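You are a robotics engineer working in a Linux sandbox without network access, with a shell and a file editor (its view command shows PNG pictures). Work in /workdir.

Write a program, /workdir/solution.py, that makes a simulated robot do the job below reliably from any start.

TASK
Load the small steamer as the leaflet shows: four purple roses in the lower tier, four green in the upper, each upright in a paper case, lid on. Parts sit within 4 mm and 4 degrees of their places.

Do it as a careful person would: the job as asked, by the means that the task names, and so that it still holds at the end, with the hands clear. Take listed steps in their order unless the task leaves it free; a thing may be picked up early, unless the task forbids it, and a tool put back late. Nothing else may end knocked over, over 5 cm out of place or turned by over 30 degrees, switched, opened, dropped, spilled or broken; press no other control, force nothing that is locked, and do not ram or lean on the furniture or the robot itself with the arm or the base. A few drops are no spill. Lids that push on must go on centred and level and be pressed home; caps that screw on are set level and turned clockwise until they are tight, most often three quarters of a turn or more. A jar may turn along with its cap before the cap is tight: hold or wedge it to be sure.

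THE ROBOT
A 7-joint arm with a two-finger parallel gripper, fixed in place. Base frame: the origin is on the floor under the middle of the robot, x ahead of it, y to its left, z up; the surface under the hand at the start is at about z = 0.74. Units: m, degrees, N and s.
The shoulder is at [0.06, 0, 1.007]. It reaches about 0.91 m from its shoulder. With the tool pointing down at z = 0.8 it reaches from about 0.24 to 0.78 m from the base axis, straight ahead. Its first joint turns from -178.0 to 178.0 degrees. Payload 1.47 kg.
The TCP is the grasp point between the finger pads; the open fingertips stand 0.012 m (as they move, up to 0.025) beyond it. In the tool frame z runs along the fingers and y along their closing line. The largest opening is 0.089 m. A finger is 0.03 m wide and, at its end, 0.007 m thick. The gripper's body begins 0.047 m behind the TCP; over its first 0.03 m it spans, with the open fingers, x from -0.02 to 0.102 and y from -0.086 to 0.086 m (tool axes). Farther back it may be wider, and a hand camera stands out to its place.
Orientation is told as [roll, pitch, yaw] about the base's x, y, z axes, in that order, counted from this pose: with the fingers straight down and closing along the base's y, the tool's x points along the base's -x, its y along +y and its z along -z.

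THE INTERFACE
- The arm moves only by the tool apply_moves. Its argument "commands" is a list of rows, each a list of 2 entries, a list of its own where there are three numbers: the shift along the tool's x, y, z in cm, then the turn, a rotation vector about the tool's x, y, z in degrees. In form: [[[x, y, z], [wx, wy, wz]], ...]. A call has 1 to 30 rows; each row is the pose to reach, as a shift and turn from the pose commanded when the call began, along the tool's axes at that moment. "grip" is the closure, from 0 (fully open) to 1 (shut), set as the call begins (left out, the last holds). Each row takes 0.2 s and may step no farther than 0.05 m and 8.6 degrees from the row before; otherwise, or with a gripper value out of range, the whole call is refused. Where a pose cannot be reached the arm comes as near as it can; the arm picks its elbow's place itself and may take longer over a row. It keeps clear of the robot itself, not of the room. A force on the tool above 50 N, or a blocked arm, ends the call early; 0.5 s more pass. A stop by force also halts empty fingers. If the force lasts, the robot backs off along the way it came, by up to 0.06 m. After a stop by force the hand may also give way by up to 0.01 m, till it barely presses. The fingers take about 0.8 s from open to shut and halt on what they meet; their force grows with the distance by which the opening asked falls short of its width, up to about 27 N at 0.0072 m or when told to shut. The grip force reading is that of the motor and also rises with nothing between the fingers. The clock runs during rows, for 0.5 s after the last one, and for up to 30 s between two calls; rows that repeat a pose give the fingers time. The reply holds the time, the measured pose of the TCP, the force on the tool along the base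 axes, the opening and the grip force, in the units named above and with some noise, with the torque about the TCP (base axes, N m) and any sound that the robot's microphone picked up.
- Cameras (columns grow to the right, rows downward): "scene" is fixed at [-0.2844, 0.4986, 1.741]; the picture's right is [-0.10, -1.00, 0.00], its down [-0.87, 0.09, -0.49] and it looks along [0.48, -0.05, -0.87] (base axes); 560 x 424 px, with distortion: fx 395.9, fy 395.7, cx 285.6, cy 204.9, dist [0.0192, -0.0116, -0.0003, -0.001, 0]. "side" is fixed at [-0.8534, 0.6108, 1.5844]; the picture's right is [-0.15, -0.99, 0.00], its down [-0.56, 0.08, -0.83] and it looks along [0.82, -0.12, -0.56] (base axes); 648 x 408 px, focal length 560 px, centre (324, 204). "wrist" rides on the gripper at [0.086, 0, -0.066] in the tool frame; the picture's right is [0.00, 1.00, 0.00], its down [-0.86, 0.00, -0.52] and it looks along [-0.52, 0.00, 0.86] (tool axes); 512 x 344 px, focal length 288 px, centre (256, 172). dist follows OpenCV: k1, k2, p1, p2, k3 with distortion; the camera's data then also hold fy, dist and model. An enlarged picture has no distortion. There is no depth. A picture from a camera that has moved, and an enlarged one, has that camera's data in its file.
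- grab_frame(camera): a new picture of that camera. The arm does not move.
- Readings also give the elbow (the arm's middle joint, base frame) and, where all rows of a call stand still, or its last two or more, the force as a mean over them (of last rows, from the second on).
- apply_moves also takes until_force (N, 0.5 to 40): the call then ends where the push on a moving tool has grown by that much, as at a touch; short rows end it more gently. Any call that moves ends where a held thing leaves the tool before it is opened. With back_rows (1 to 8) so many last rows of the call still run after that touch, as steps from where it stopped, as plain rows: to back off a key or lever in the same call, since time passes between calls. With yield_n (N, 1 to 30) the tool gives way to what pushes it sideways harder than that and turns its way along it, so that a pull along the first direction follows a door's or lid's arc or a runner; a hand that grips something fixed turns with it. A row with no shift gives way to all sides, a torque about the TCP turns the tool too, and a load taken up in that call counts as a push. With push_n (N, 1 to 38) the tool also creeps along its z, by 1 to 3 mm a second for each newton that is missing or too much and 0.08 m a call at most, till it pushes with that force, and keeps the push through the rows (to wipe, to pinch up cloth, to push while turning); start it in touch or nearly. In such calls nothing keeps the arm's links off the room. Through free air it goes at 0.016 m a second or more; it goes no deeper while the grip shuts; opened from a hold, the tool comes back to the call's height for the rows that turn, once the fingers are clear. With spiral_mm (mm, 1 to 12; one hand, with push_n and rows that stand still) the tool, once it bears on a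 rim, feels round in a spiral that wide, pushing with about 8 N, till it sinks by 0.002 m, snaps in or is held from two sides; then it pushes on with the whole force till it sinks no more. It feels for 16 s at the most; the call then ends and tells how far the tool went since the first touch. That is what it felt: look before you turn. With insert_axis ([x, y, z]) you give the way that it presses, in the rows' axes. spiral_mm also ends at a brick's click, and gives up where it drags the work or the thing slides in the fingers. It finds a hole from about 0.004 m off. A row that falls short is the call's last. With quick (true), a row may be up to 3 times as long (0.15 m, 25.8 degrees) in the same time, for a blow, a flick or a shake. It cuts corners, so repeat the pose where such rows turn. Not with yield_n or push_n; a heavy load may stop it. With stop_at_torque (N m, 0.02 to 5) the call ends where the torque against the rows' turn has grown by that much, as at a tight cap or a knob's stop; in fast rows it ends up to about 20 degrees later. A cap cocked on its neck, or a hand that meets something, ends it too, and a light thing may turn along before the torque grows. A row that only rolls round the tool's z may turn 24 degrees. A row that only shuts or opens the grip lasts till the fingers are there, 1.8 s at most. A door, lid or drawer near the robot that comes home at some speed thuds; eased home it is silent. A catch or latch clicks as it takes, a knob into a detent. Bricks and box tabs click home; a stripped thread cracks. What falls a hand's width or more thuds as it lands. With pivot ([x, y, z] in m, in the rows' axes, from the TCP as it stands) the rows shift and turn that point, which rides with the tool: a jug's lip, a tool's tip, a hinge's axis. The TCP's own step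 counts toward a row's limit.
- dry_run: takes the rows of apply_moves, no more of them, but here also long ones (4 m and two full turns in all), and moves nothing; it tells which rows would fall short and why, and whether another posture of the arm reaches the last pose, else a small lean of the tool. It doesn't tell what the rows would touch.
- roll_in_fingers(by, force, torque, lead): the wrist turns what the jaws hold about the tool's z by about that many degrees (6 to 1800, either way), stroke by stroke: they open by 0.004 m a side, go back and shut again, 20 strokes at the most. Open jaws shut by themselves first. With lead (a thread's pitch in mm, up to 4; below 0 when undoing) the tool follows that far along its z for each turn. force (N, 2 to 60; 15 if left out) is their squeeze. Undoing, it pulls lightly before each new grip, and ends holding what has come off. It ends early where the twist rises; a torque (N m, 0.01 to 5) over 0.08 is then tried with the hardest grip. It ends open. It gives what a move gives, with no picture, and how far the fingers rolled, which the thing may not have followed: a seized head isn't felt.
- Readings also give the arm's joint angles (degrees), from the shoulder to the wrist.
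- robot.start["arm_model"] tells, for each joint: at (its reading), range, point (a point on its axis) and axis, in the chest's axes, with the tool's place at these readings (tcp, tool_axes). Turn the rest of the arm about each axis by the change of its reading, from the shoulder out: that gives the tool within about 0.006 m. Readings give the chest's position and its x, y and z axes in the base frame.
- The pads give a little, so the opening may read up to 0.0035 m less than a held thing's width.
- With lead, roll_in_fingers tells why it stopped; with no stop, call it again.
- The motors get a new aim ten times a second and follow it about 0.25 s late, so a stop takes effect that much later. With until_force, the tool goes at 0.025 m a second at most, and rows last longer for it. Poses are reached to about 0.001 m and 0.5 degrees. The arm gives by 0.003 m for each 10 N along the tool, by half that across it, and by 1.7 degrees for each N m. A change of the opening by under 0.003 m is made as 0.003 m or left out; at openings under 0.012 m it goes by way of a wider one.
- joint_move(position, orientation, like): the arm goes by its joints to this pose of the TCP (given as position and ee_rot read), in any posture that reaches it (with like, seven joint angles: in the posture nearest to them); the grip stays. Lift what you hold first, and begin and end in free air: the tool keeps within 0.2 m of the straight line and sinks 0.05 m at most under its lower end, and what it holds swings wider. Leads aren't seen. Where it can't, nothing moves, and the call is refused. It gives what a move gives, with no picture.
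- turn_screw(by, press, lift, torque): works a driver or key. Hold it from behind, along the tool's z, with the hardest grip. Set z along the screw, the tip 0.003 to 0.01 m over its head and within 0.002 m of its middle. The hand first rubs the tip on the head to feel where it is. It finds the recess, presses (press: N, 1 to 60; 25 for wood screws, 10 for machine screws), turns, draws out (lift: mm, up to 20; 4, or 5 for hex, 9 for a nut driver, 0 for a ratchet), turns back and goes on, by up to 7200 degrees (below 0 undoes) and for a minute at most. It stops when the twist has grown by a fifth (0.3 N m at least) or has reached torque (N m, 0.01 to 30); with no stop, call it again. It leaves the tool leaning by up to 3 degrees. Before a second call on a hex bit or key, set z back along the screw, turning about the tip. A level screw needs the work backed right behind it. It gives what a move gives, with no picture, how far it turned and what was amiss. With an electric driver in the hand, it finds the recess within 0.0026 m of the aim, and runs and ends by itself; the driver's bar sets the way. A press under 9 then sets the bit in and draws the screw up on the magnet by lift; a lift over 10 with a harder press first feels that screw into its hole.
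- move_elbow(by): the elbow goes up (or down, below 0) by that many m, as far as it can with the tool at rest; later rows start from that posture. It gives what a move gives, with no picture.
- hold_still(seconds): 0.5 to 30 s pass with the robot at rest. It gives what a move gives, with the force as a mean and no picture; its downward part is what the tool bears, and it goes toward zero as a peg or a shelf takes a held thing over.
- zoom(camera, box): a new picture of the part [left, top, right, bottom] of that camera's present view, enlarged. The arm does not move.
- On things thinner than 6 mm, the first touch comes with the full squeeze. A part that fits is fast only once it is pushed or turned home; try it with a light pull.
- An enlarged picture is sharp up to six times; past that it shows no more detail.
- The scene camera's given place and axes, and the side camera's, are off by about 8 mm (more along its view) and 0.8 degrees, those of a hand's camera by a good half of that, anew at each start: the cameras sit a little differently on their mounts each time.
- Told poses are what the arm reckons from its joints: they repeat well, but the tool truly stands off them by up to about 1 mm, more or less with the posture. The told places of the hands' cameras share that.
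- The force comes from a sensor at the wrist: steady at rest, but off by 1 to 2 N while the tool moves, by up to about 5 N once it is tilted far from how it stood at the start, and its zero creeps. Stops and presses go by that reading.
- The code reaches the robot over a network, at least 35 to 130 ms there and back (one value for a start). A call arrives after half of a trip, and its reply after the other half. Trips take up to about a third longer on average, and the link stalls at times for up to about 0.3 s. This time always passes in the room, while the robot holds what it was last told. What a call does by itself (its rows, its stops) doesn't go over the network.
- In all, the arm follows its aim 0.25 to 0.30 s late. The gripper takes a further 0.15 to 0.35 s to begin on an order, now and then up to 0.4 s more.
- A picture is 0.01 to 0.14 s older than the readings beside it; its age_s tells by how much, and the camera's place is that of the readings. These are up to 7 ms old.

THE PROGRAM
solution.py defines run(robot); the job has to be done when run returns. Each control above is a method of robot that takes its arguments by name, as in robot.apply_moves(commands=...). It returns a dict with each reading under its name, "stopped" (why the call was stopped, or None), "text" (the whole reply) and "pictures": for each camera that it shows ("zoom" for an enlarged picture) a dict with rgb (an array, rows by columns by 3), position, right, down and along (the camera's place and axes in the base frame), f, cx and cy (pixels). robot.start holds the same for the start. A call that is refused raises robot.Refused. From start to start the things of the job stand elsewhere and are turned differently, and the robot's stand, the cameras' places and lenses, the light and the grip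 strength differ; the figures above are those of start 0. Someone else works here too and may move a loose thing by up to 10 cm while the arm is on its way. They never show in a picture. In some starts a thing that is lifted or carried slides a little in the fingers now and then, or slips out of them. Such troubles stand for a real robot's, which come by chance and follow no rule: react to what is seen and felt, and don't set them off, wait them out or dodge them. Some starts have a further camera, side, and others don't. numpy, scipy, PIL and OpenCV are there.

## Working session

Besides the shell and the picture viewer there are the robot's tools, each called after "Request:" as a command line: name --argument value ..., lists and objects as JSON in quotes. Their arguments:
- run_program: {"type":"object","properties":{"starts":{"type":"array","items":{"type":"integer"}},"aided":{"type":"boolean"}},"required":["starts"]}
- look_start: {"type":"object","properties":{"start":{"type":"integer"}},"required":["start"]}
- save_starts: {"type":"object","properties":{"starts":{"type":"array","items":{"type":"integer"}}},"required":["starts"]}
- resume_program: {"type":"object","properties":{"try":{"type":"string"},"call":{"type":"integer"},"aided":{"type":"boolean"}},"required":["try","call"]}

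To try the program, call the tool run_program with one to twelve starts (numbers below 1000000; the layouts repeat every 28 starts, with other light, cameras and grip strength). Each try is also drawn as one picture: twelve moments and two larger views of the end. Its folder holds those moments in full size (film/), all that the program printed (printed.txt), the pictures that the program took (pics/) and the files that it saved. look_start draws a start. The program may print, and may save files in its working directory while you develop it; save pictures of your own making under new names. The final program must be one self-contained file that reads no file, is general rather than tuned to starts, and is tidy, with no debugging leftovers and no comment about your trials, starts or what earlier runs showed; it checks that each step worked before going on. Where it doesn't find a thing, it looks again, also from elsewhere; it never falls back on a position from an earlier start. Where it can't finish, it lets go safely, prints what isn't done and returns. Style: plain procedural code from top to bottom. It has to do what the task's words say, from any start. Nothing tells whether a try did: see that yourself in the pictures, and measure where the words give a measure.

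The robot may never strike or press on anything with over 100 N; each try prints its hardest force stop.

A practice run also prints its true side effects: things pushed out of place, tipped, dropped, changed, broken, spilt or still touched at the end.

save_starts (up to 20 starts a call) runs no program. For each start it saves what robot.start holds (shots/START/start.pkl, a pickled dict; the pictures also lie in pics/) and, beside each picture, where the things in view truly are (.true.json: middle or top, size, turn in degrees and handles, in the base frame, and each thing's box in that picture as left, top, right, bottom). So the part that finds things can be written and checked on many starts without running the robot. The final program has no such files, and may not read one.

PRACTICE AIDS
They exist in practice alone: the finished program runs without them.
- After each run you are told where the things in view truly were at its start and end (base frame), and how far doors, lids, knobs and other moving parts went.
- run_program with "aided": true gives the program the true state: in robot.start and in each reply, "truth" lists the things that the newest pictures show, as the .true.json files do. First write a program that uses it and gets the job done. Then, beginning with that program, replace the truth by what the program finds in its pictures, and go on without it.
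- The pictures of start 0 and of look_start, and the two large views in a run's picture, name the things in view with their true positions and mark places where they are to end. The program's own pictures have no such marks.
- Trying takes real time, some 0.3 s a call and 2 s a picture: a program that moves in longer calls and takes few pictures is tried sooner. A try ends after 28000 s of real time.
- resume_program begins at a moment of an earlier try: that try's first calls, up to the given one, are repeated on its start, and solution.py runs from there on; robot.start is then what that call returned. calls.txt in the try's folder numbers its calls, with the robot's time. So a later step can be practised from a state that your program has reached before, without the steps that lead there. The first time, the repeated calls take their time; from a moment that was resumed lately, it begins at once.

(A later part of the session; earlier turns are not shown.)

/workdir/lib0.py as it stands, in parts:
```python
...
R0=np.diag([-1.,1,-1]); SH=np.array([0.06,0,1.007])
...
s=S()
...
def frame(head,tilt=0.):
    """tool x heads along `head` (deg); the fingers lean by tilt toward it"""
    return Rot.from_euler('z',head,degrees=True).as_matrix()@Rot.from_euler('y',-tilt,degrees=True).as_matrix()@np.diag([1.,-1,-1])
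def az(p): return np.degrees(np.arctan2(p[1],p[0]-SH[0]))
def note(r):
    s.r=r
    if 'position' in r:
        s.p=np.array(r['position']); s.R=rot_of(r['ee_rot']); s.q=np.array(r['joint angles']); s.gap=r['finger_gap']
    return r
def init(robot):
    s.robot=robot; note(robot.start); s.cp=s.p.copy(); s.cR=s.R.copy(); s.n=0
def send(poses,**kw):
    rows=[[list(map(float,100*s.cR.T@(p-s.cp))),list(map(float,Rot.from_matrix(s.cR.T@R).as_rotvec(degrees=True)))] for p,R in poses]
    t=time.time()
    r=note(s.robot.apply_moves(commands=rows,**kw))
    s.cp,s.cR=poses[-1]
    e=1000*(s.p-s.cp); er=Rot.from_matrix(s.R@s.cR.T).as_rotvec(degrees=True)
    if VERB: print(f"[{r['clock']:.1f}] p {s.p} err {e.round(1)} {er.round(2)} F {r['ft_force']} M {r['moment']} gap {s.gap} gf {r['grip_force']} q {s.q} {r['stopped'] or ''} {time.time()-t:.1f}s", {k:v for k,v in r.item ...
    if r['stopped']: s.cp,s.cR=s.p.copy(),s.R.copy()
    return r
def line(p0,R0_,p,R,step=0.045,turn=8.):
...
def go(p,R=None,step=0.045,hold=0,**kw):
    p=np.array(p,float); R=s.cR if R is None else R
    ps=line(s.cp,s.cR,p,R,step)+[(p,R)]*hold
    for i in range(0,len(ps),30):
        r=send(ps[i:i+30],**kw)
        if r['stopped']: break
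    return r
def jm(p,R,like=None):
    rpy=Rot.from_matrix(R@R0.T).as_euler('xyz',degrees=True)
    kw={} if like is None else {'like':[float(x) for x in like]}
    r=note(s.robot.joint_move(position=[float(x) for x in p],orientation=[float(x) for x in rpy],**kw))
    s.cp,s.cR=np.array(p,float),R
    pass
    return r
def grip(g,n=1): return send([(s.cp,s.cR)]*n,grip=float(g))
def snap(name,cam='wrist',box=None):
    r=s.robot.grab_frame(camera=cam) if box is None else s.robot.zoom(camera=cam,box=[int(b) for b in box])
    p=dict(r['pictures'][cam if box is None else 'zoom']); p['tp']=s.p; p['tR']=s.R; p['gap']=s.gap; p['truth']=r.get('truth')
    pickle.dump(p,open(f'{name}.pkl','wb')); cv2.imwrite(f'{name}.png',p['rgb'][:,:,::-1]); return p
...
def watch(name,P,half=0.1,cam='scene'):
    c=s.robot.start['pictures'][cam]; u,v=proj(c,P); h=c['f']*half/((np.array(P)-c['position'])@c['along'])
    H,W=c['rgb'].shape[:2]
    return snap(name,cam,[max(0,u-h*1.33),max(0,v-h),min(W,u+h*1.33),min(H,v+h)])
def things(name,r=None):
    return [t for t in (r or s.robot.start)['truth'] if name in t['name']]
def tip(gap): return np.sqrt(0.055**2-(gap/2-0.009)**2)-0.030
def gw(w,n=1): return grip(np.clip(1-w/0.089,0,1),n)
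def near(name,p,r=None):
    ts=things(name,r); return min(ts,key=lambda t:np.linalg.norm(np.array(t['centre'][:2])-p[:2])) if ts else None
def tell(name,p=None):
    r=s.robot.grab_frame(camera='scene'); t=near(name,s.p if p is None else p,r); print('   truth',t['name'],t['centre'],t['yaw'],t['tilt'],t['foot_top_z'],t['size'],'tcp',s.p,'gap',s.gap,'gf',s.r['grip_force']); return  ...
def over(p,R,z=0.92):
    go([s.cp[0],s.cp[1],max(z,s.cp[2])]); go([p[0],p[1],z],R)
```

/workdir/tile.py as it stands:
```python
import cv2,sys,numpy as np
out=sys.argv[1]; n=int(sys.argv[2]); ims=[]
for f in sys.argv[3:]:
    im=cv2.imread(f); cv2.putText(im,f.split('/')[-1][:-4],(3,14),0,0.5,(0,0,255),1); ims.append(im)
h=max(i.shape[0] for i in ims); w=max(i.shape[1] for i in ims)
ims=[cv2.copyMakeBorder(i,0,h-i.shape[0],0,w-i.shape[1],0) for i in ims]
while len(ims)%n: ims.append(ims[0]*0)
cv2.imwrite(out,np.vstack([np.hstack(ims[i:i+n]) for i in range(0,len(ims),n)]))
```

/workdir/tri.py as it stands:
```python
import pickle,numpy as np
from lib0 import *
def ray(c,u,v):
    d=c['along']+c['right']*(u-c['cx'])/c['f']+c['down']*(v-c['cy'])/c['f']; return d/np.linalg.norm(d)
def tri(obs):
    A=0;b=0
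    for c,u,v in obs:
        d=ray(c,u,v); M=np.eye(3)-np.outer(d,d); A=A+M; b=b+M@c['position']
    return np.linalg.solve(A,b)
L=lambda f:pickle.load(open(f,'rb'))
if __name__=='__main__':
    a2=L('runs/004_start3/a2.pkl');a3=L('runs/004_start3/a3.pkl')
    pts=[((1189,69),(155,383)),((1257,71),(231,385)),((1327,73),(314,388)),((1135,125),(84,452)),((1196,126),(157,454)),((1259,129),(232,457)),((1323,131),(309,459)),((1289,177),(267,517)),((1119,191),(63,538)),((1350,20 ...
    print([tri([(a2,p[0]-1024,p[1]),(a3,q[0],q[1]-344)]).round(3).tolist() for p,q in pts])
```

View /workdir/v/a.png

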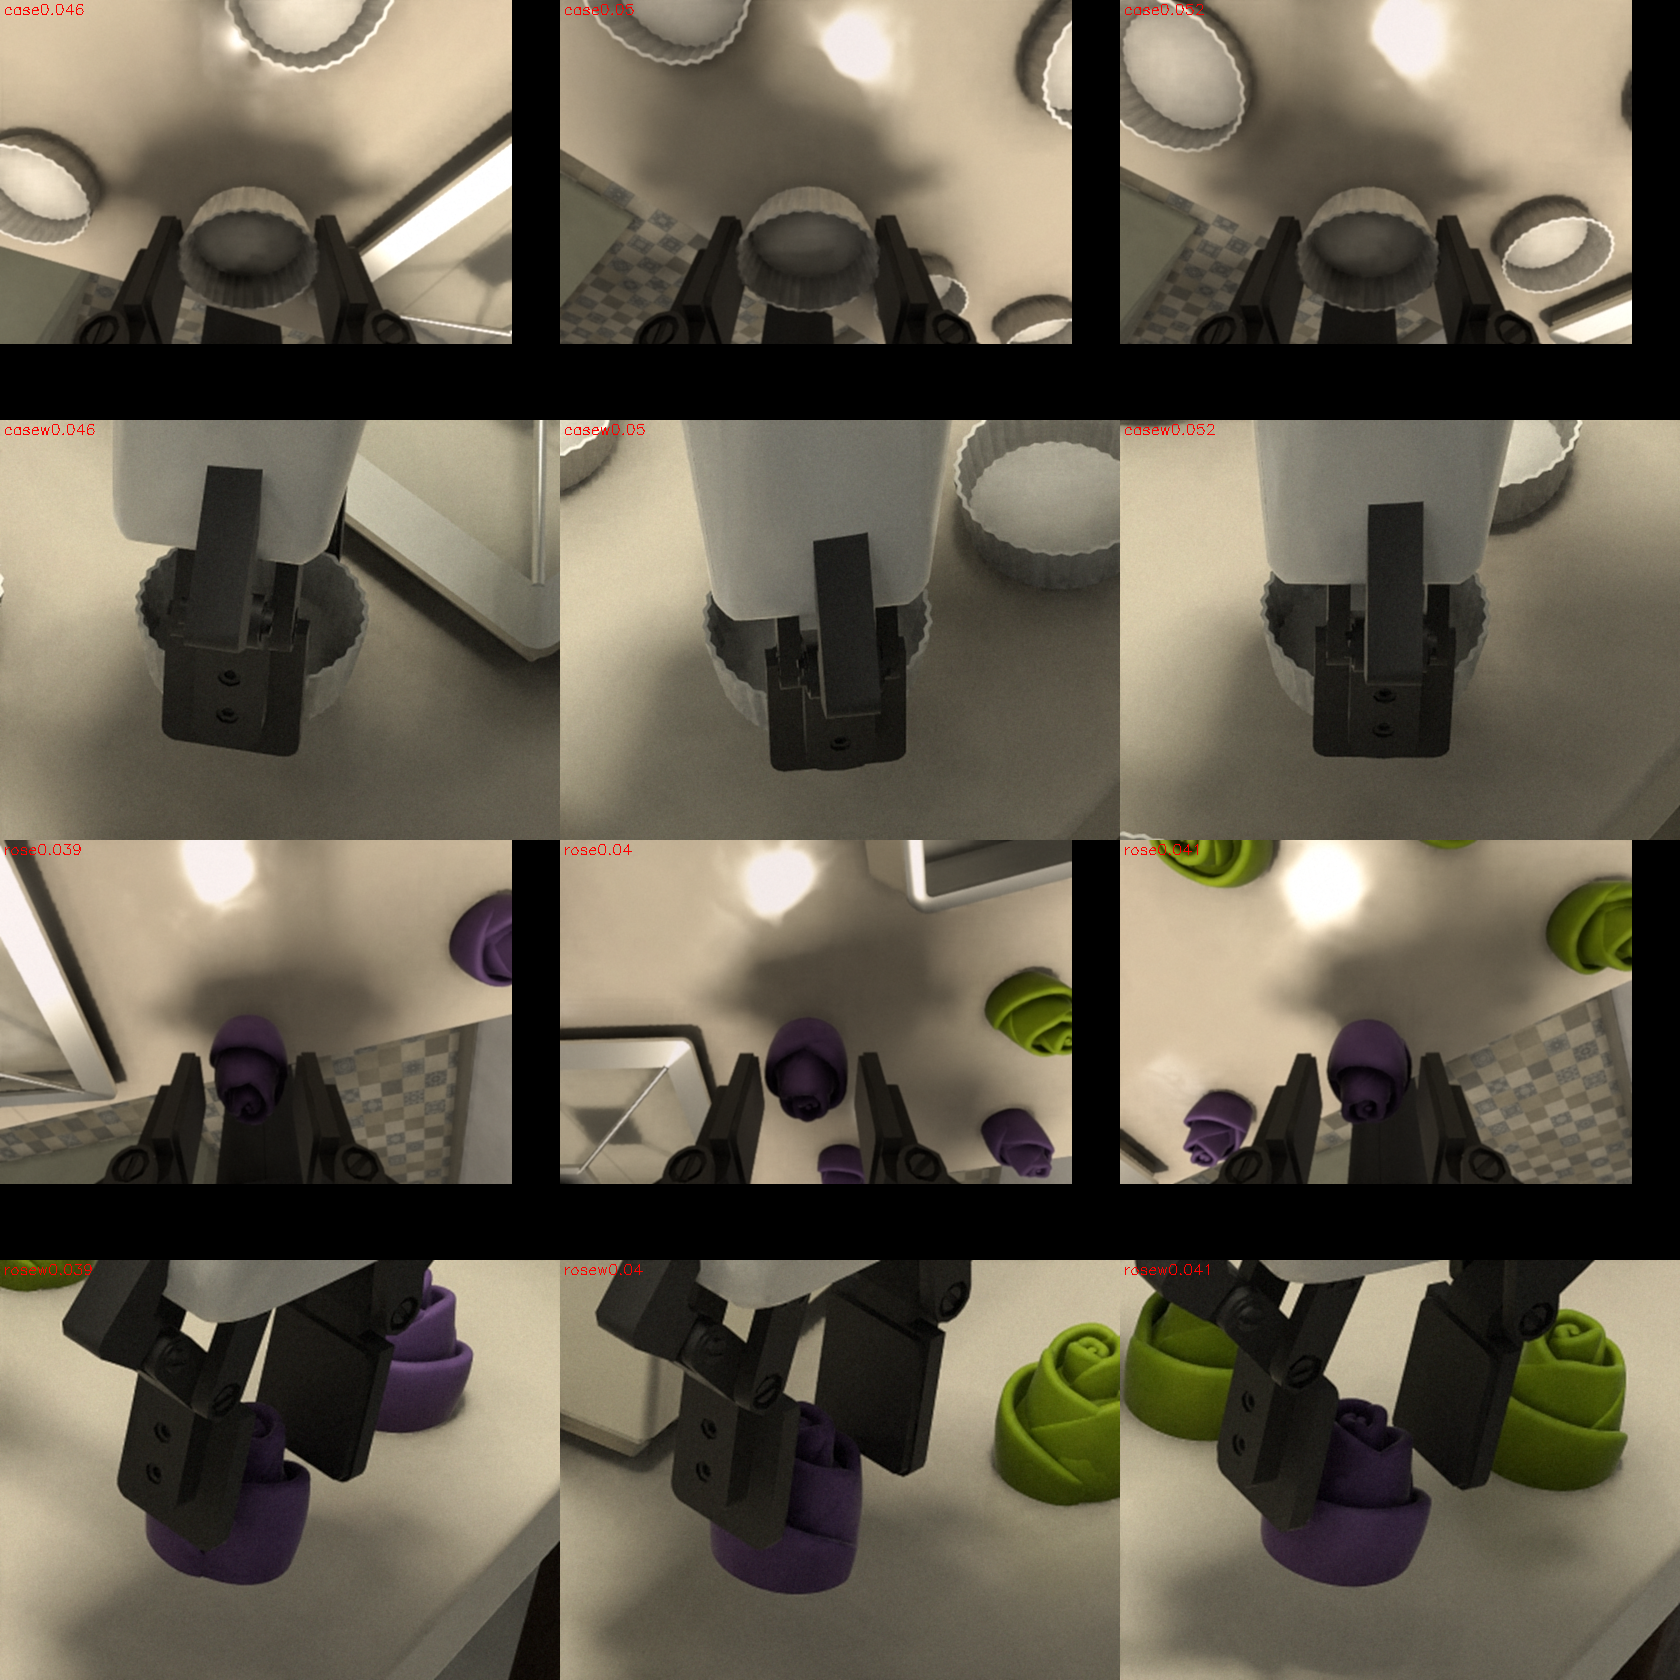

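```bash
cd /workdir; python3 -c "
from tri import *
print(tri([(L('runs/004_start3/a0.pkl'),306,101),(L('runs/004_start3/a1.pkl'),277,279),(L('runs/005_start3/c3.pkl'),251,157)]))"
cat >> lib0.py <<'E'
def look(name,P,head,tilt,dist):
    R=frame(head,tilt); a=R@np.array([-0.5158,0,0.8568]); p=np.array(P)-a*dist-R@np.array([0.086,0,-0.066])
    go(p,R); return snap(name)
def touch(dz,f=2,step=0.001):
    r=go(s.cp-[0,0,dz],step=step,until_force=f); st=r['stopped']; r=note(s.robot.hold_still(seconds=0.5)); print('touch',st,r['position'],r['ee_rot'],r['ft_force'],'gap',s.gap,'tip z',round(r['position'][2]-tip(s.gap),4))
E
cat > exp.py <<'E'
def run(robot):
    init(robot)
    jm(np.array([0.5,0.1,1.1]),frame(0,0),like=[10,0,0,100,0,90,10])
    for nm,P in (('T',[0.715,-0.24,0.77]),('P',[0.733,0.076,0.78]),('D',[0.52,0.04,0.76])):
        a=az(P)
        for k,(h,t,d) in enumerate([(0,31,0.28),(0,10,0.26),(70,25,0.28),(-70,25,0.28),(0,50,0.28)]):
            look(f'{nm}{k}',P,a+h,t,d)
    for w in (0.089,0.06,0.04,0.018):
        over([0.5,0.48],frame(45),0.95 if w>0.08 else 0.8); gw(w); go([0.5,0.48,0.749+tip(w)]); touch(0.012)
    over([0.5,-0.02],frame(0),0.95)
    over([0.43,-0.108],frame(0)); gw(0.06); go([0.43,-0.108,0.78]); r=grip(1,2); print('rose full',s.gap,r['grip_force']); gw(0.06); tell('rose')
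    # tier
    t=near('tier',np.array([0.715,-0.24])); a=np.radians(t['yaw']); u=np.array([np.cos(a),np.sin(a),0]); n=np.array([-u[1],u[0],0])
    P=np.array(t['centre'])-n*0.084
    over(P,frame(t['yaw'])); gw(0.018); go([P[0],P[1],0.845])
    go([P[0],P[1],0.812-0.005]); r0=robot.hold_still(seconds=1); r=grip(1,2); print('tier grip',s.gap,r['grip_force'],r['ft_force'],r['moment']); snap('h0'); tell('tier')
    go(s.cp+[0,0,0.1]); r=robot.hold_still(seconds=1); print('weight',r0['ft_force'],r['ft_force'],r['moment'],r['ee_rot']); snap('h1'); tell('tier'); watch('h2',s.p+n*0.08-[0,0,0.03],0.1); watch('h3',s.p+n*0.08-[0,0,0.03],0.1,'side')
    pan=things('pan')[0]; a=np.radians(pan['yaw']); u=np.array([np.cos(a),np.sin(a),0]); n=np.array([-u[1],u[0],0])
    P=np.array(pan['centre'])-n*0.084
    go([P[0],P[1],s.cp[2]],frame(pan['yaw'])); go([P[0],P[1],0.885]); tell('tier'); snap('h4'); watch('h5',s.p+n*0.08-[0,0,0.05],0.1)
    touch(0.04,4); tell('tier'); gw(0.018); go(s.cp+[0,0,0.08]); tell('tier'); tell('pan'); watch('h6',P+n*0.08+[0,0,0.03],0.1)
    look('S0',[0.733,0.076,0.82],0,31,0.25); look('S1',[0.733,0.076,0.82],45,10,0.22)
E
cat lib0.py exp.py > solution.py
```

```text
[0.50360151 0.05270355 0.8016909 ]
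```

Request:
run_program --starts '[3]' --aided true

```text
start 3: the program ran to its end; ended at 127 s after 97 calls; force stops 1, the hardest at 50 N; side effects: mini rose purple broken; picture: runs/007_start3/film.png
truly, at the start (base frame, m): small steamer pan middle [0.733, 0.076, 0.77], turned -95.0 degrees; small steamer tier middle [0.728, 0.337, 0.776], turned -97.0 degrees; paper case middle [0.575, 0.231, 0.748], turned -22.0 degrees; purple dough rose middle [0.43, -0.108, 0.758], turned -103.0 degrees; paper case middle [0.453, 0.577, 0.748], turned 17.0 degrees; purple dough rose middle [0.565, -0.115, 0.758], turned -10.0 degrees; paper case middle [0.62, 0.647, 0.748], turned 85.0 degrees; purple dough rose middle [0.49, -0.453, 0.758], turned -96.0 degrees; paper case middle [0.579, 0.366, 0.748], turned 111.0 degrees; purple dough rose middle [0.443, -0.233, 0.758], turned 64.0 degrees; small steamer tier middle [0.715, -0.24, 0.776], turned -89.0 degrees; paper case middle [0.485, 0.209, 0.748], turned 85.0 degrees; green dough rose middle [0.546, -0.231, 0.758], turned -73.0 degrees; paper case middle [0.449, 0.302, 0.748], turned 57.0 degrees; green dough rose middle [0.515, -0.314, 0.758], turned 47.0 degrees; paper case middle [0.453, 0.395, 0.748], turned -70.0 degrees
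truly, at the end (base frame, m): small steamer pan middle [0.733, 0.076, 0.77], turned -95.0 degrees; small steamer tier middle [0.728, 0.337, 0.776], turned -97.0 degrees; paper case middle [0.575, 0.231, 0.748], turned -22.0 degrees; purple dough rose middle [0.43, -0.112, 0.758], turned -105.0 degrees; paper case middle [0.453, 0.577, 0.748], turned 17.0 degrees; purple dough rose middle [0.565, -0.115, 0.758], turned -10.0 degrees; paper case middle [0.62, 0.647, 0.748], turned 85.0 degrees; purple dough rose middle [0.49, -0.453, 0.758], turned -96.0 degrees; paper case middle [0.579, 0.366, 0.748], turned 111.0 degrees; purple dough rose middle [0.443, -0.233, 0.758], turned 64.0 degrees; small steamer tier middle [0.715, -0.24, 0.776], turned -89.0 degrees; paper case middle [0.485, 0.209, 0.748], turned 85.0 degrees; green dough rose middle [0.546, -0.231, 0.758], turned -73.0 degrees; paper case middle [0.449, 0.302, 0.748], turned 57.0 degrees; green dough rose middle [0.515, -0.314, 0.758], turned 47.0 degrees; paper case middle [0.453, 0.395, 0.748], turned -70.0 degrees
touch stopped in row 12: the force on the tool changed by as much as was asked; the commanded pose now lies on the row's line, as far along as the tool got [0.3471, 0.4407, 0.7522] [0.0, -0.1, -113.6] [0.3, 0.3, 0.7] gap 0.0888 tip z 0.7401
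touch stopped in row 12: the force on the tool changed by as much as was asked; the commanded pose now lies on the row's line, as far along as the tool got [0.4083, 0.4559, 0.7612] [0.2, 0.0, -122.1] [-0.2, 0.3, 0.6] gap 0.0601 tip z 0.7404
touch stopped in row 12: the force on the tool changed by as much as was asked; the commanded pose now lies on the row's line, as far along as the tool got [0.4097, 0.4554, 0.7645] [0.2, 0.1, -122.6] [-0.1, 0.1, 0.4] gap 0.0399 tip z 0.7406
touch stopped in row 11: the force on the tool changed by as much as was asked; the commanded pose now lies on the row's line, as far along as the tool got [0.4106, 0.4551, 0.7655] [0.2, 0.1, -122.6] [0.0, 0.4, 0.9] gap 0.0181 tip z 0.7405
rose full 0.0225 27.0
   truth purple dough rose [0.43, -0.112, 0.758] -105.0 0 [0.74, 0.776] [0.042, 0.042, 0.036] tcp [ 0.4319 -0.1114  0.7653] gap 0.0601 gf 0.0
tier grip 0.0 22.9 [-0.5, 0.1, 0.1] [-0.02, -0.07, 0.0]
   truth small steamer tier [0.715, -0.24, 0.776] -89.0 0 [0.74, 0.812] [0.228, 0.17, 0.072] tcp [ 0.5469 -0.1855  0.8061] gap 0.0 gf 22.9
weight [-0.4, 0.1, 0.2] [-0.5, 0.0, 0.3] [-0.01, -0.07, 0.0] [-0.3, 0.0, 128.2]
   truth small steamer tier [0.715, -0.24, 0.776] -89.0 0 [0.74, 0.812] [0.228, 0.17, 0.072] tcp [ 0.5461 -0.1864  0.9058] gap 0.0 gf 22.2
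   truth small steamer tier [0.728, 0.337, 0.776] -97.0 0 [0.74, 0.812] [0.228, 0.17, 0.072] tcp [0.3795 0.0573 0.8837] gap 0.0 gf 23.1
touch None [0.3802, 0.0577, 0.8443] [-0.5, -0.3, 123.0] [-0.1, 0.3, 0.3] gap 0.0 tip z 0.82
   truth small steamer tier [0.728, 0.337, 0.776] -97.0 0 [0.74, 0.812] [0.228, 0.17, 0.072] tcp [0.3802 0.0577 0.8443] gap 0.0 gf 22.2
   truth small steamer tier [0.715, -0.24, 0.776] -89.0 0 [0.74, 0.812] [0.228, 0.17, 0.072] tcp [0.3794 0.0558 0.915 ] gap 0.0181 gf 0.0
   truth small steamer pan [0.733, 0.076, 0.77] -95.0 0 [0.74, 0.8] [0.228, 0.17, 0.06] tcp [0.3794 0.0558 0.915 ] gap 0.0181 gf 0.0
```

```bash
cd /workdir; R=runs/007_start3; head -48 $R/calls.txt | tr '\n' ';'; python3 -c "
from tri import *
for n in 'TPD':
  for k in range(5):
    c=L('$R/%s%d.pkl'%(n,k)); print(n,k,c['tp'],Rot.from_matrix(c['tR']@R0.T).as_euler('xyz',degrees=True).round(1))
"; python3 tile.py v/a.png 5 $R/T?.png $R/P?.png $R/D?.png; python3 -c "
import cv2; im=cv2.imread('v/a.png'); cv2.imwrite('v/a.png',cv2.resize(im,None,fx=0.7,fy=0.7,interpolation=cv2.INTER_AREA))"
```

```text
1 3.1 s joint_move;2 5.5 s apply_moves;3 5.5 s grab_frame;4 6.8 s apply_moves;5 6.8 s grab_frame;6 9.2 s apply_moves;7 9.3 s grab_frame;8 13.5 s apply_moves;9 13.5 s grab_frame;10 16.3 s apply_moves;11 16.3 s grab_frame;12 18.4 s apply_moves;13 18.4 s grab_frame;14 19.8 s apply_moves;15 19.9 s grab_frame;16 22.3 s apply_moves;17 22.3 s grab_frame;18 26.7 s apply_moves;19 26.8 s grab_frame;20 29.4 s apply_moves;21 29.5 s grab_frame;22 32.0 s apply_moves;23 32.1 s grab_frame;24 33.5 s apply_moves;25 33.6 s grab_frame;26 36.0 s apply_moves;27 36.0 s grab_frame;28 40.0 s apply_moves;29 40.1 s grab_frame;30 42.9 s apply_moves;31 42.9 s grab_frame;32 43.8 s apply_moves;33 46.6 s apply_moves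;34 47.4 s apply_moves;35 49.0 s apply_moves;36 52.0 s apply_moves;37 53.0 s hold_still;38 54.0 s apply_moves;39 55.4 s apply_moves;40 56.8 s apply_moves;41 57.6 s apply_moves;42 60.5 s apply_moves;43 61.5 s hold_still;44 62.5 s apply_moves;45 63.4 s apply_moves;46 64.6 s apply_moves;47 65.4 s apply_moves;48 68.3 s apply_moves;T 0 [ 0.6781 -0.2255  0.9491] [1.000e-01 3.070e+01 1.601e+02]
T 1 [ 0.7337 -0.2473  0.9329] [  0.2  10.2 160. ]
T 2 [ 0.7021 -0.2558  0.953 ] [   0.2   25.1 -129.9]
T 3 [ 0.715  -0.2197  0.9529] [ 0.  25.2 89.6]
T 4 [ 0.625  -0.2071  0.9261] [  0.3  50.1 160.1]
P 0 [0.6939 0.0712 0.9599] [   0.    31.1 -173.6]
P 1 [0.7531 0.0783 0.9424] [  -0.2   10.  -173.6]
P 2 [0.7284 0.0563 0.9625] [-1.000e-01  2.530e+01 -1.034e+02]
P 3 [0.7241 0.0949 0.9622] [  0.   24.9 116.4]
P 4 [0.6373 0.0658 0.9363] [  -0.    50.2 -173.5]
D 0 [0.4809 0.0364 0.9396] [ 1.000e-01  3.110e+01 -1.752e+02]
D 1 [0.5401 0.0414 0.9228] [ 1.000e-01  9.700e+00 -1.751e+02]
D 2 [0.5146 0.0197 0.9428] [ 1.000e-01  2.530e+01 -1.048e+02]
D 3 [0.5119 0.053  0.9429] [  0.2  25.3 136.5]
D 4 [ 0.4409 -0.0043  0.9171] [   0.2   49.9 -153.4]
```

View /workdir/v/a.png

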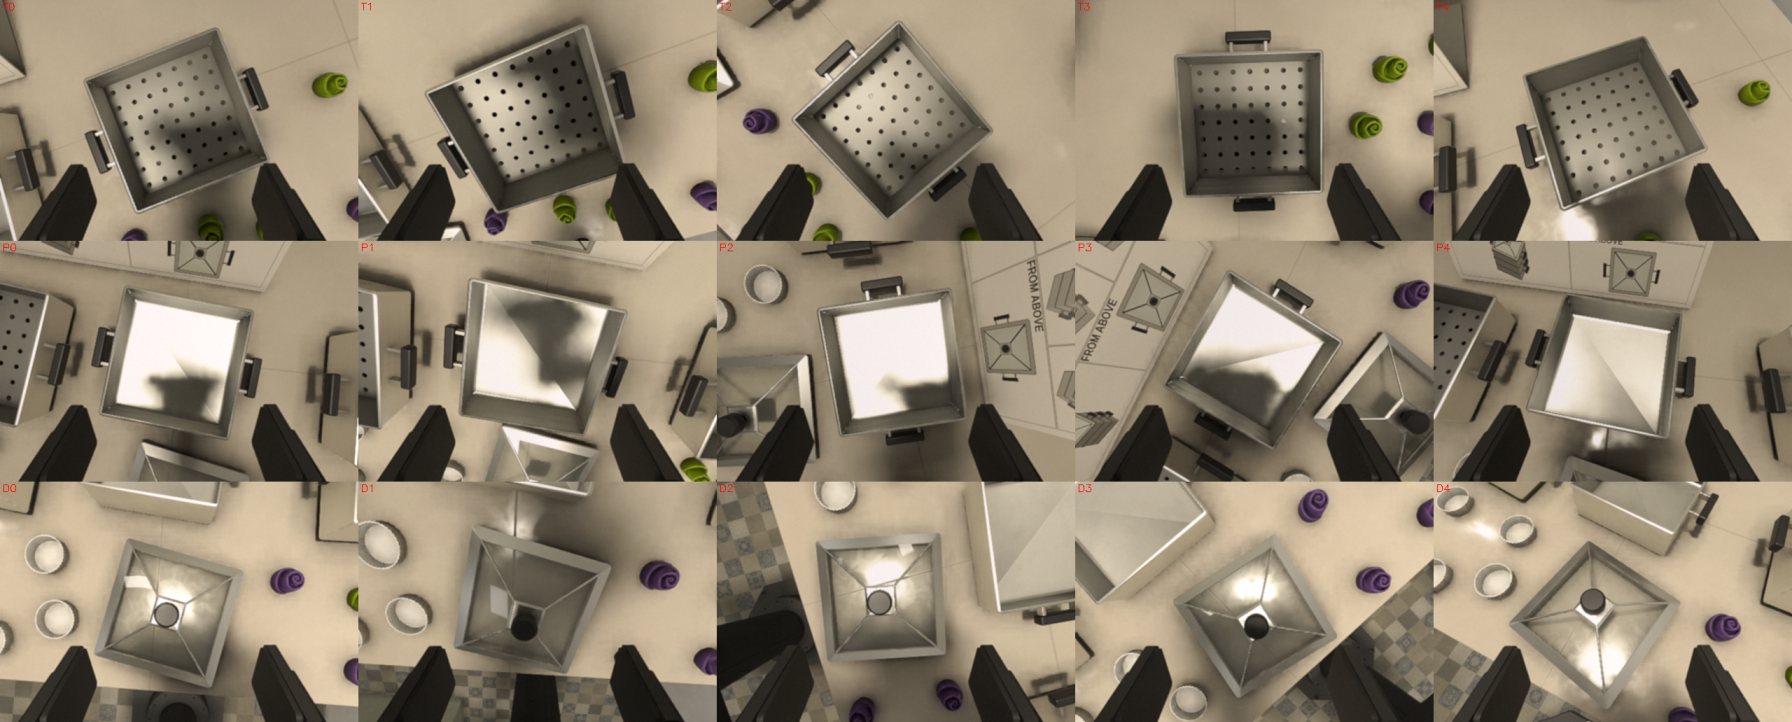

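```bash
cd /workdir; python3 - <<'E'
t=open('lib0.py').read()
t=t.replace("    if r['stopped']: s.cp,s.cR=s.p.copy(),s.R.copy()\n","""    if not r['stopped'] and (np.linalg.norm(e)>4 or np.linalg.norm(er)>2):
        print('SHORT',e.round(1),er.round(1),s.q,r['text'].split(chr(10))[-1]); r['stopped']='short'
    if r['stopped']: s.cp,s.cR=s.p.copy(),s.R.copy()
""")
open('lib0.py','w').write(t)
E
cat > exp.py <<'E'
def run(robot):
    global snap
    init(robot)
    jm(np.array([0.5,0.1,1.1]),frame(0,0),like=[10,0,0,100,0,90,10])
    real=snap; snap=lambda n:print(n,s.q)
    for nm,P in (('P',[0.733,0.076,0.78]),('D',[0.52,0.04,0.76])):
        a=az(P)
        for k,(h,t,d) in enumerate([(0,31,0.28),(0,10,0.26),(70,25,0.28),(-70,25,0.28),(0,50,0.28)]):
            look(f'{nm}{k}',P,a+h,t,d)
    snap=real
    jm(np.array([0.5,0.0,1.0]),frame(0,0),like=[10,0,0,100,0,90,10])
    # tier
    t=near('tier',np.array([0.715,-0.24])); a=np.radians(t['yaw']); u=np.array([np.cos(a),np.sin(a),0]); n=np.array([-u[1],u[0],0])
    P=np.array(t['centre'])-n*0.084
    over(P,frame(t['yaw'])); gw(0.018); go([P[0],P[1],0.845])
    go([P[0],P[1],0.812-0.005]); r0=robot.hold_still(seconds=1); r=grip(1,2); print('tier grip',s.gap,r['grip_force'],r['ft_force'],r['moment']); snap('h0'); tell('tier')
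    go(s.cp+[0,0,0.1]); r=robot.hold_still(seconds=1); print('weight',r0['ft_force'],r['ft_force'],r['moment'],r['ee_rot']); snap('h1'); tell('tier'); watch('h2',s.p+n*0.08-[0,0,0.03],0.1); watch('h3',s.p+n*0.08-[0,0,0.03],0.1,'side')
    pan=things('pan')[0]; a=np.radians(pan['yaw']); u=np.array([np.cos(a),np.sin(a),0]); n=np.array([-u[1],u[0],0])
    P=np.array(pan['centre'])-n*0.084
    go([P[0],P[1],s.cp[2]],frame(pan['yaw'])); go([P[0],P[1],0.885]); tell('tier'); snap('h4'); watch('h5',s.p+n*0.08-[0,0,0.05],0.1)
    touch(0.04,4); tell('tier'); gw(0.018); go(s.cp+[0,0,0.08]); tell('tier'); tell('pan'); watch('h6',P+n*0.08+[0,0,0.03],0.1)
    look('S0',[0.733,0.076,0.82],0,31,0.25); look('S1',[0.733,0.076,0.82],45,10,0.22)
E
cat lib0.py exp.py > solution.py
```

```text
(no output)
```

Request:
run_program --starts '[3]' --aided true

```text
start 3: the program ran to its end; ended at 68 s after 44 calls; force stops 0; side effects: none; picture: runs/008_start3/film.png
truly, at the start (base frame, m): small steamer pan middle [0.733, 0.076, 0.77], turned -95.0 degrees; small steamer tier middle [0.728, 0.337, 0.776], turned -97.0 degrees; paper case middle [0.575, 0.231, 0.748], turned -22.0 degrees; purple dough rose middle [0.43, -0.108, 0.758], turned -103.0 degrees; paper case middle [0.453, 0.577, 0.748], turned 17.0 degrees; purple dough rose middle [0.565, -0.115, 0.758], turned -10.0 degrees; paper case middle [0.62, 0.647, 0.748], turned 85.0 degrees; purple dough rose middle [0.49, -0.453, 0.758], turned -96.0 degrees; paper case middle [0.579, 0.366, 0.748], turned 111.0 degrees; purple dough rose middle [0.443, -0.233, 0.758], turned 64.0 degrees; small steamer tier middle [0.715, -0.24, 0.776], turned -89.0 degrees; paper case middle [0.485,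 0.209, 0.748], turned 85.0 degrees; green dough rose middle [0.546, -0.231, 0.758], turned -73.0 degrees; paper case middle [0.449, 0.302, 0.748], turned 57.0 degrees; green dough rose middle [0.515, -0.314, 0.758], turned 47.0 degrees; paper case middle [0.453, 0.395, 0.748], turned -70.0 degrees
truly, at the end (base frame, m): small steamer pan middle [0.733, 0.076, 0.77], turned -95.0 degrees; small steamer tier middle [0.728, 0.337, 0.776], turned -97.0 degrees; paper case middle [0.575, 0.231, 0.748], turned -22.0 degrees; purple dough rose middle [0.43, -0.108, 0.758], turned -103.0 degrees; paper case middle [0.453, 0.577, 0.748], turned 17.0 degrees; purple dough rose middle [0.565, -0.115, 0.758], turned -10.0 degrees; paper case middle [0.62, 0.647, 0.748], turned 85.0 degrees; purple dough rose middle [0.49, -0.453, 0.758], turned -96.0 degrees; paper case middle [0.579, 0.366, 0.748], turned 111.0 degrees; purple dough rose middle [0.443, -0.233, 0.758], turned 64.0 degrees; small steamer tier middle [0.732, 0.076, 0.825], turned -95.0 degrees; paper case middle [0.485, 0.209, 0.748], turned 85.0 degrees; green dough rose middle [0.546, -0.231, 0.758], turned -73.0 degrees; paper case middle [0.449, 0.302, 0.748], turned 57.0 degrees; green dough rose middle [0.515, -0.314, 0.758], turned 47.0 degrees; paper case middle [0.453, 0.395, 0.748], turned -70.0 degrees
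P0 [  4.5  14.8   2.1 112.2  -1.2  22.2   0.7]
P1 [ 6.8 40.1 -0.7 66.5  0.6 63.3 -0.3]
P2 [-16.7  38.7  21.5  70.   12.   67.8 -81. ]
P3 [ 29.4  38.9 -21.   69.5 -12.2  68.2  81. ]
P4 [ 61.6  28.7 -73.9 128.6 -66.1 -32.7  74.8]
D0 [  93.4   31.  -112.4  134.9 -115.3  -43.1  116.1]
D1 [  51.2   48.8  -79.4   95.  -124.1  -71.4  137.7]
D2 [  26.9   35.1  -56.6   96.9 -124.9  -77.4   58.7]
SHORT [ 1.  -6.1  0.1] [-0.1  0.  21.4] [  63.4   93.  -120.6  110.7  -96.5  -94.6  175.4] chest axes: [[1.0, 0.0, 0.0], [0.0, 1.0, 0.0], [0.0, 0.0, 1.0]]
D3 [  63.4   93.  -120.6  110.7  -96.5  -94.6  175.4]
D4 [  87.7   70.  -112.4  169.7  -64.1  -77.8   79.7]
tier grip 0.0027 25.2 [-1.0, 1.0, 2.1] [-0.07, -0.05, 0.02]
   truth small steamer tier [0.715, -0.24, 0.776] -89.0 0 [0.74, 0.812] [0.228, 0.17, 0.072] tcp [ 0.6313 -0.2412  0.8082] gap 0.0027 gf 25.2
weight [-0.5, 0.3, 0.0] [-0.1, 0.1, -3.2] [-0.01, 0.26, -0.01] [0.2, 0.0, 91.1]
   truth small steamer tier [0.714, -0.24, 0.873] -89.0 1 [0.836, 0.911] [0.228, 0.17, 0.072] tcp [ 0.6303 -0.2416  0.9064] gap 0.0027 gf 25.9
   truth small steamer tier [0.732, 0.076, 0.852] -95.0 1 [0.814, 0.889] [0.228, 0.17, 0.072] tcp [0.6494 0.0833 0.8852] gap 0.0032 gf 25.4
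touch stopped in row 30: the force on the tool changed by as much as was asked; the commanded pose now lies on the row's line, as far along as the tool got [0.649, 0.0832, 0.8575] [-0.3, -0.1, 85.2] [-0.6, 0.2, -1.6] gap 0.0027 tip z 0.833
   truth small steamer tier [0.732, 0.076, 0.825] -95.0 0 [0.789, 0.861] [0.228, 0.17, 0.072] tcp [0.649  0.0832 0.8575] gap 0.0027 gf 25.8
   truth small steamer tier [0.732, 0.076, 0.825] -95.0 0 [0.789, 0.861] [0.228, 0.17, 0.072] tcp [0.6498 0.0838 0.9359] gap 0.0181 gf 0.1
   truth small steamer pan [0.733, 0.076, 0.77] -95.0 0 [0.74, 0.8] [0.228, 0.17, 0.06] tcp [0.6498 0.0838 0.9359] gap 0.0181 gf 0.1
```

```bash
cd /workdir; R=runs/008_start3; head -12 $R/printed.txt; python3 tile.py v/a.png 3 $R/h?.png $R/S?.png
```

```text
P0 [  4.5  14.8   2.1 112.2  -1.2  22.2   0.7]
P1 [ 6.8 40.1 -0.7 66.5  0.6 63.3 -0.3]
P2 [-16.7  38.7  21.5  70.   12.   67.8 -81. ]
P3 [ 29.4  38.9 -21.   69.5 -12.2  68.2  81. ]
P4 [ 61.6  28.7 -73.9 128.6 -66.1 -32.7  74.8]
D0 [  93.4   31.  -112.4  134.9 -115.3  -43.1  116.1]
D1 [  51.2   48.8  -79.4   95.  -124.1  -71.4  137.7]
D2 [  26.9   35.1  -56.6   96.9 -124.9  -77.4   58.7]
SHORT [ 1.  -6.1  0.1] [-0.1  0.  21.4] [  63.4   93.  -120.6  110.7  -96.5  -94.6  175.4] chest axes: [[1.0, 0.0, 0.0], [0.0, 1.0, 0.0], [0.0, 0.0, 1.0]]
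D3 [  63.4   93.  -120.6  110.7  -96.5  -94.6  175.4]
D4 [  87.7   70.  -112.4  169.7  -64.1  -77.8   79.7]
tier grip 0.0027 25.2 [-1.0, 1.0, 2.1] [-0.07, -0.05, 0.02]
```

View /workdir/v/a.png

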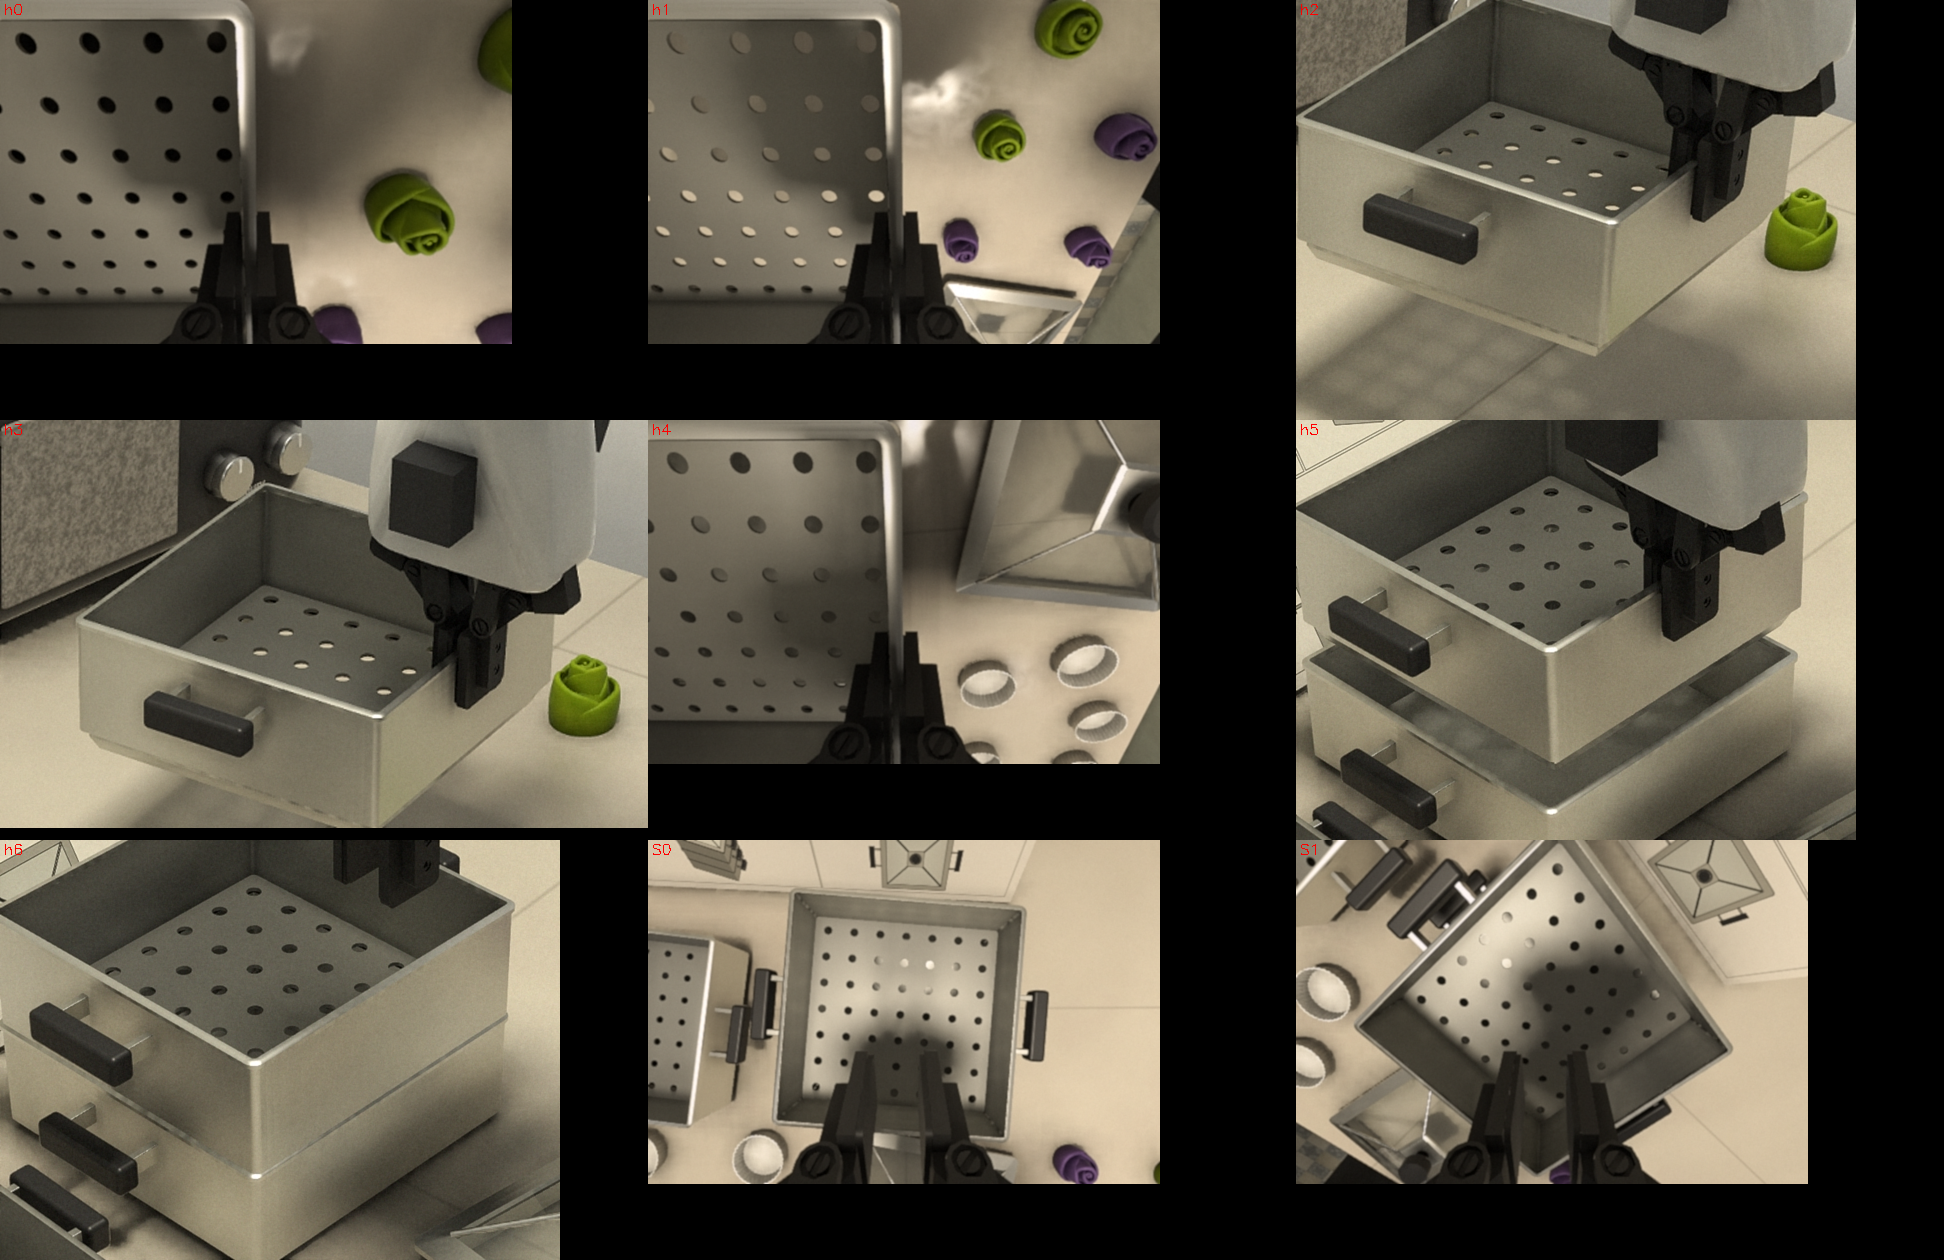

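```bash
cd /workdir; cat >> lib0.py <<'E'
def polar(a,r,z): return np.array([0.06+r*np.cos(np.radians(a)),r*np.sin(np.radians(a)),z])
def home():
    a=az(s.p); go([s.p[0],s.p[1],max(s.p[2],1.08)]); jm(polar(a,0.48,1.08),frame(a,0),like=[a,0,0,100,0,80,0]); return a
E
cat > exp.py <<'E'
def run(robot):
    t0=time.time(); init(robot); home()
    A=[az(t['centre']) for t in robot.start['truth']]
    far=np.arange(np.round(min(A)/24),np.round(max(A)/24)+1)*24
    go(polar(far[0],0.55,1.08),frame(far[0],20))
    for a in far: go(polar(a,0.64,1.08),frame(a,31)); snap(f'sA{int(a)}')
    for a in np.linspace(far[-1]-8,far[0]+8,3): go(polar(a,0.47,1.05),frame(a,12)); snap(f'sB{int(a)}')
    t=min(things('tier'),key=lambda t:np.linalg.norm(np.array(t['centre'])-SH)); P=np.array(t['centre']); a=az(P)
    for k,(h,t,d) in enumerate([(-80,18,0.27),(0,25,0.27),(80,18,0.27)]): look(f'T{k}',P,a+h,t,d)
    P=np.array(things('pan')[0]['centre'])+[0,0,0.03]; a=az(P)
    for k,(h,t,d) in enumerate([(45,25,0.25),(-45,25,0.25)]): look(f'P{k}',P,a+h,t,d)
    print('real',time.time()-t0,s.q)
E
cat lib0.py exp.py > solution.py
```

```text
(no output)
```

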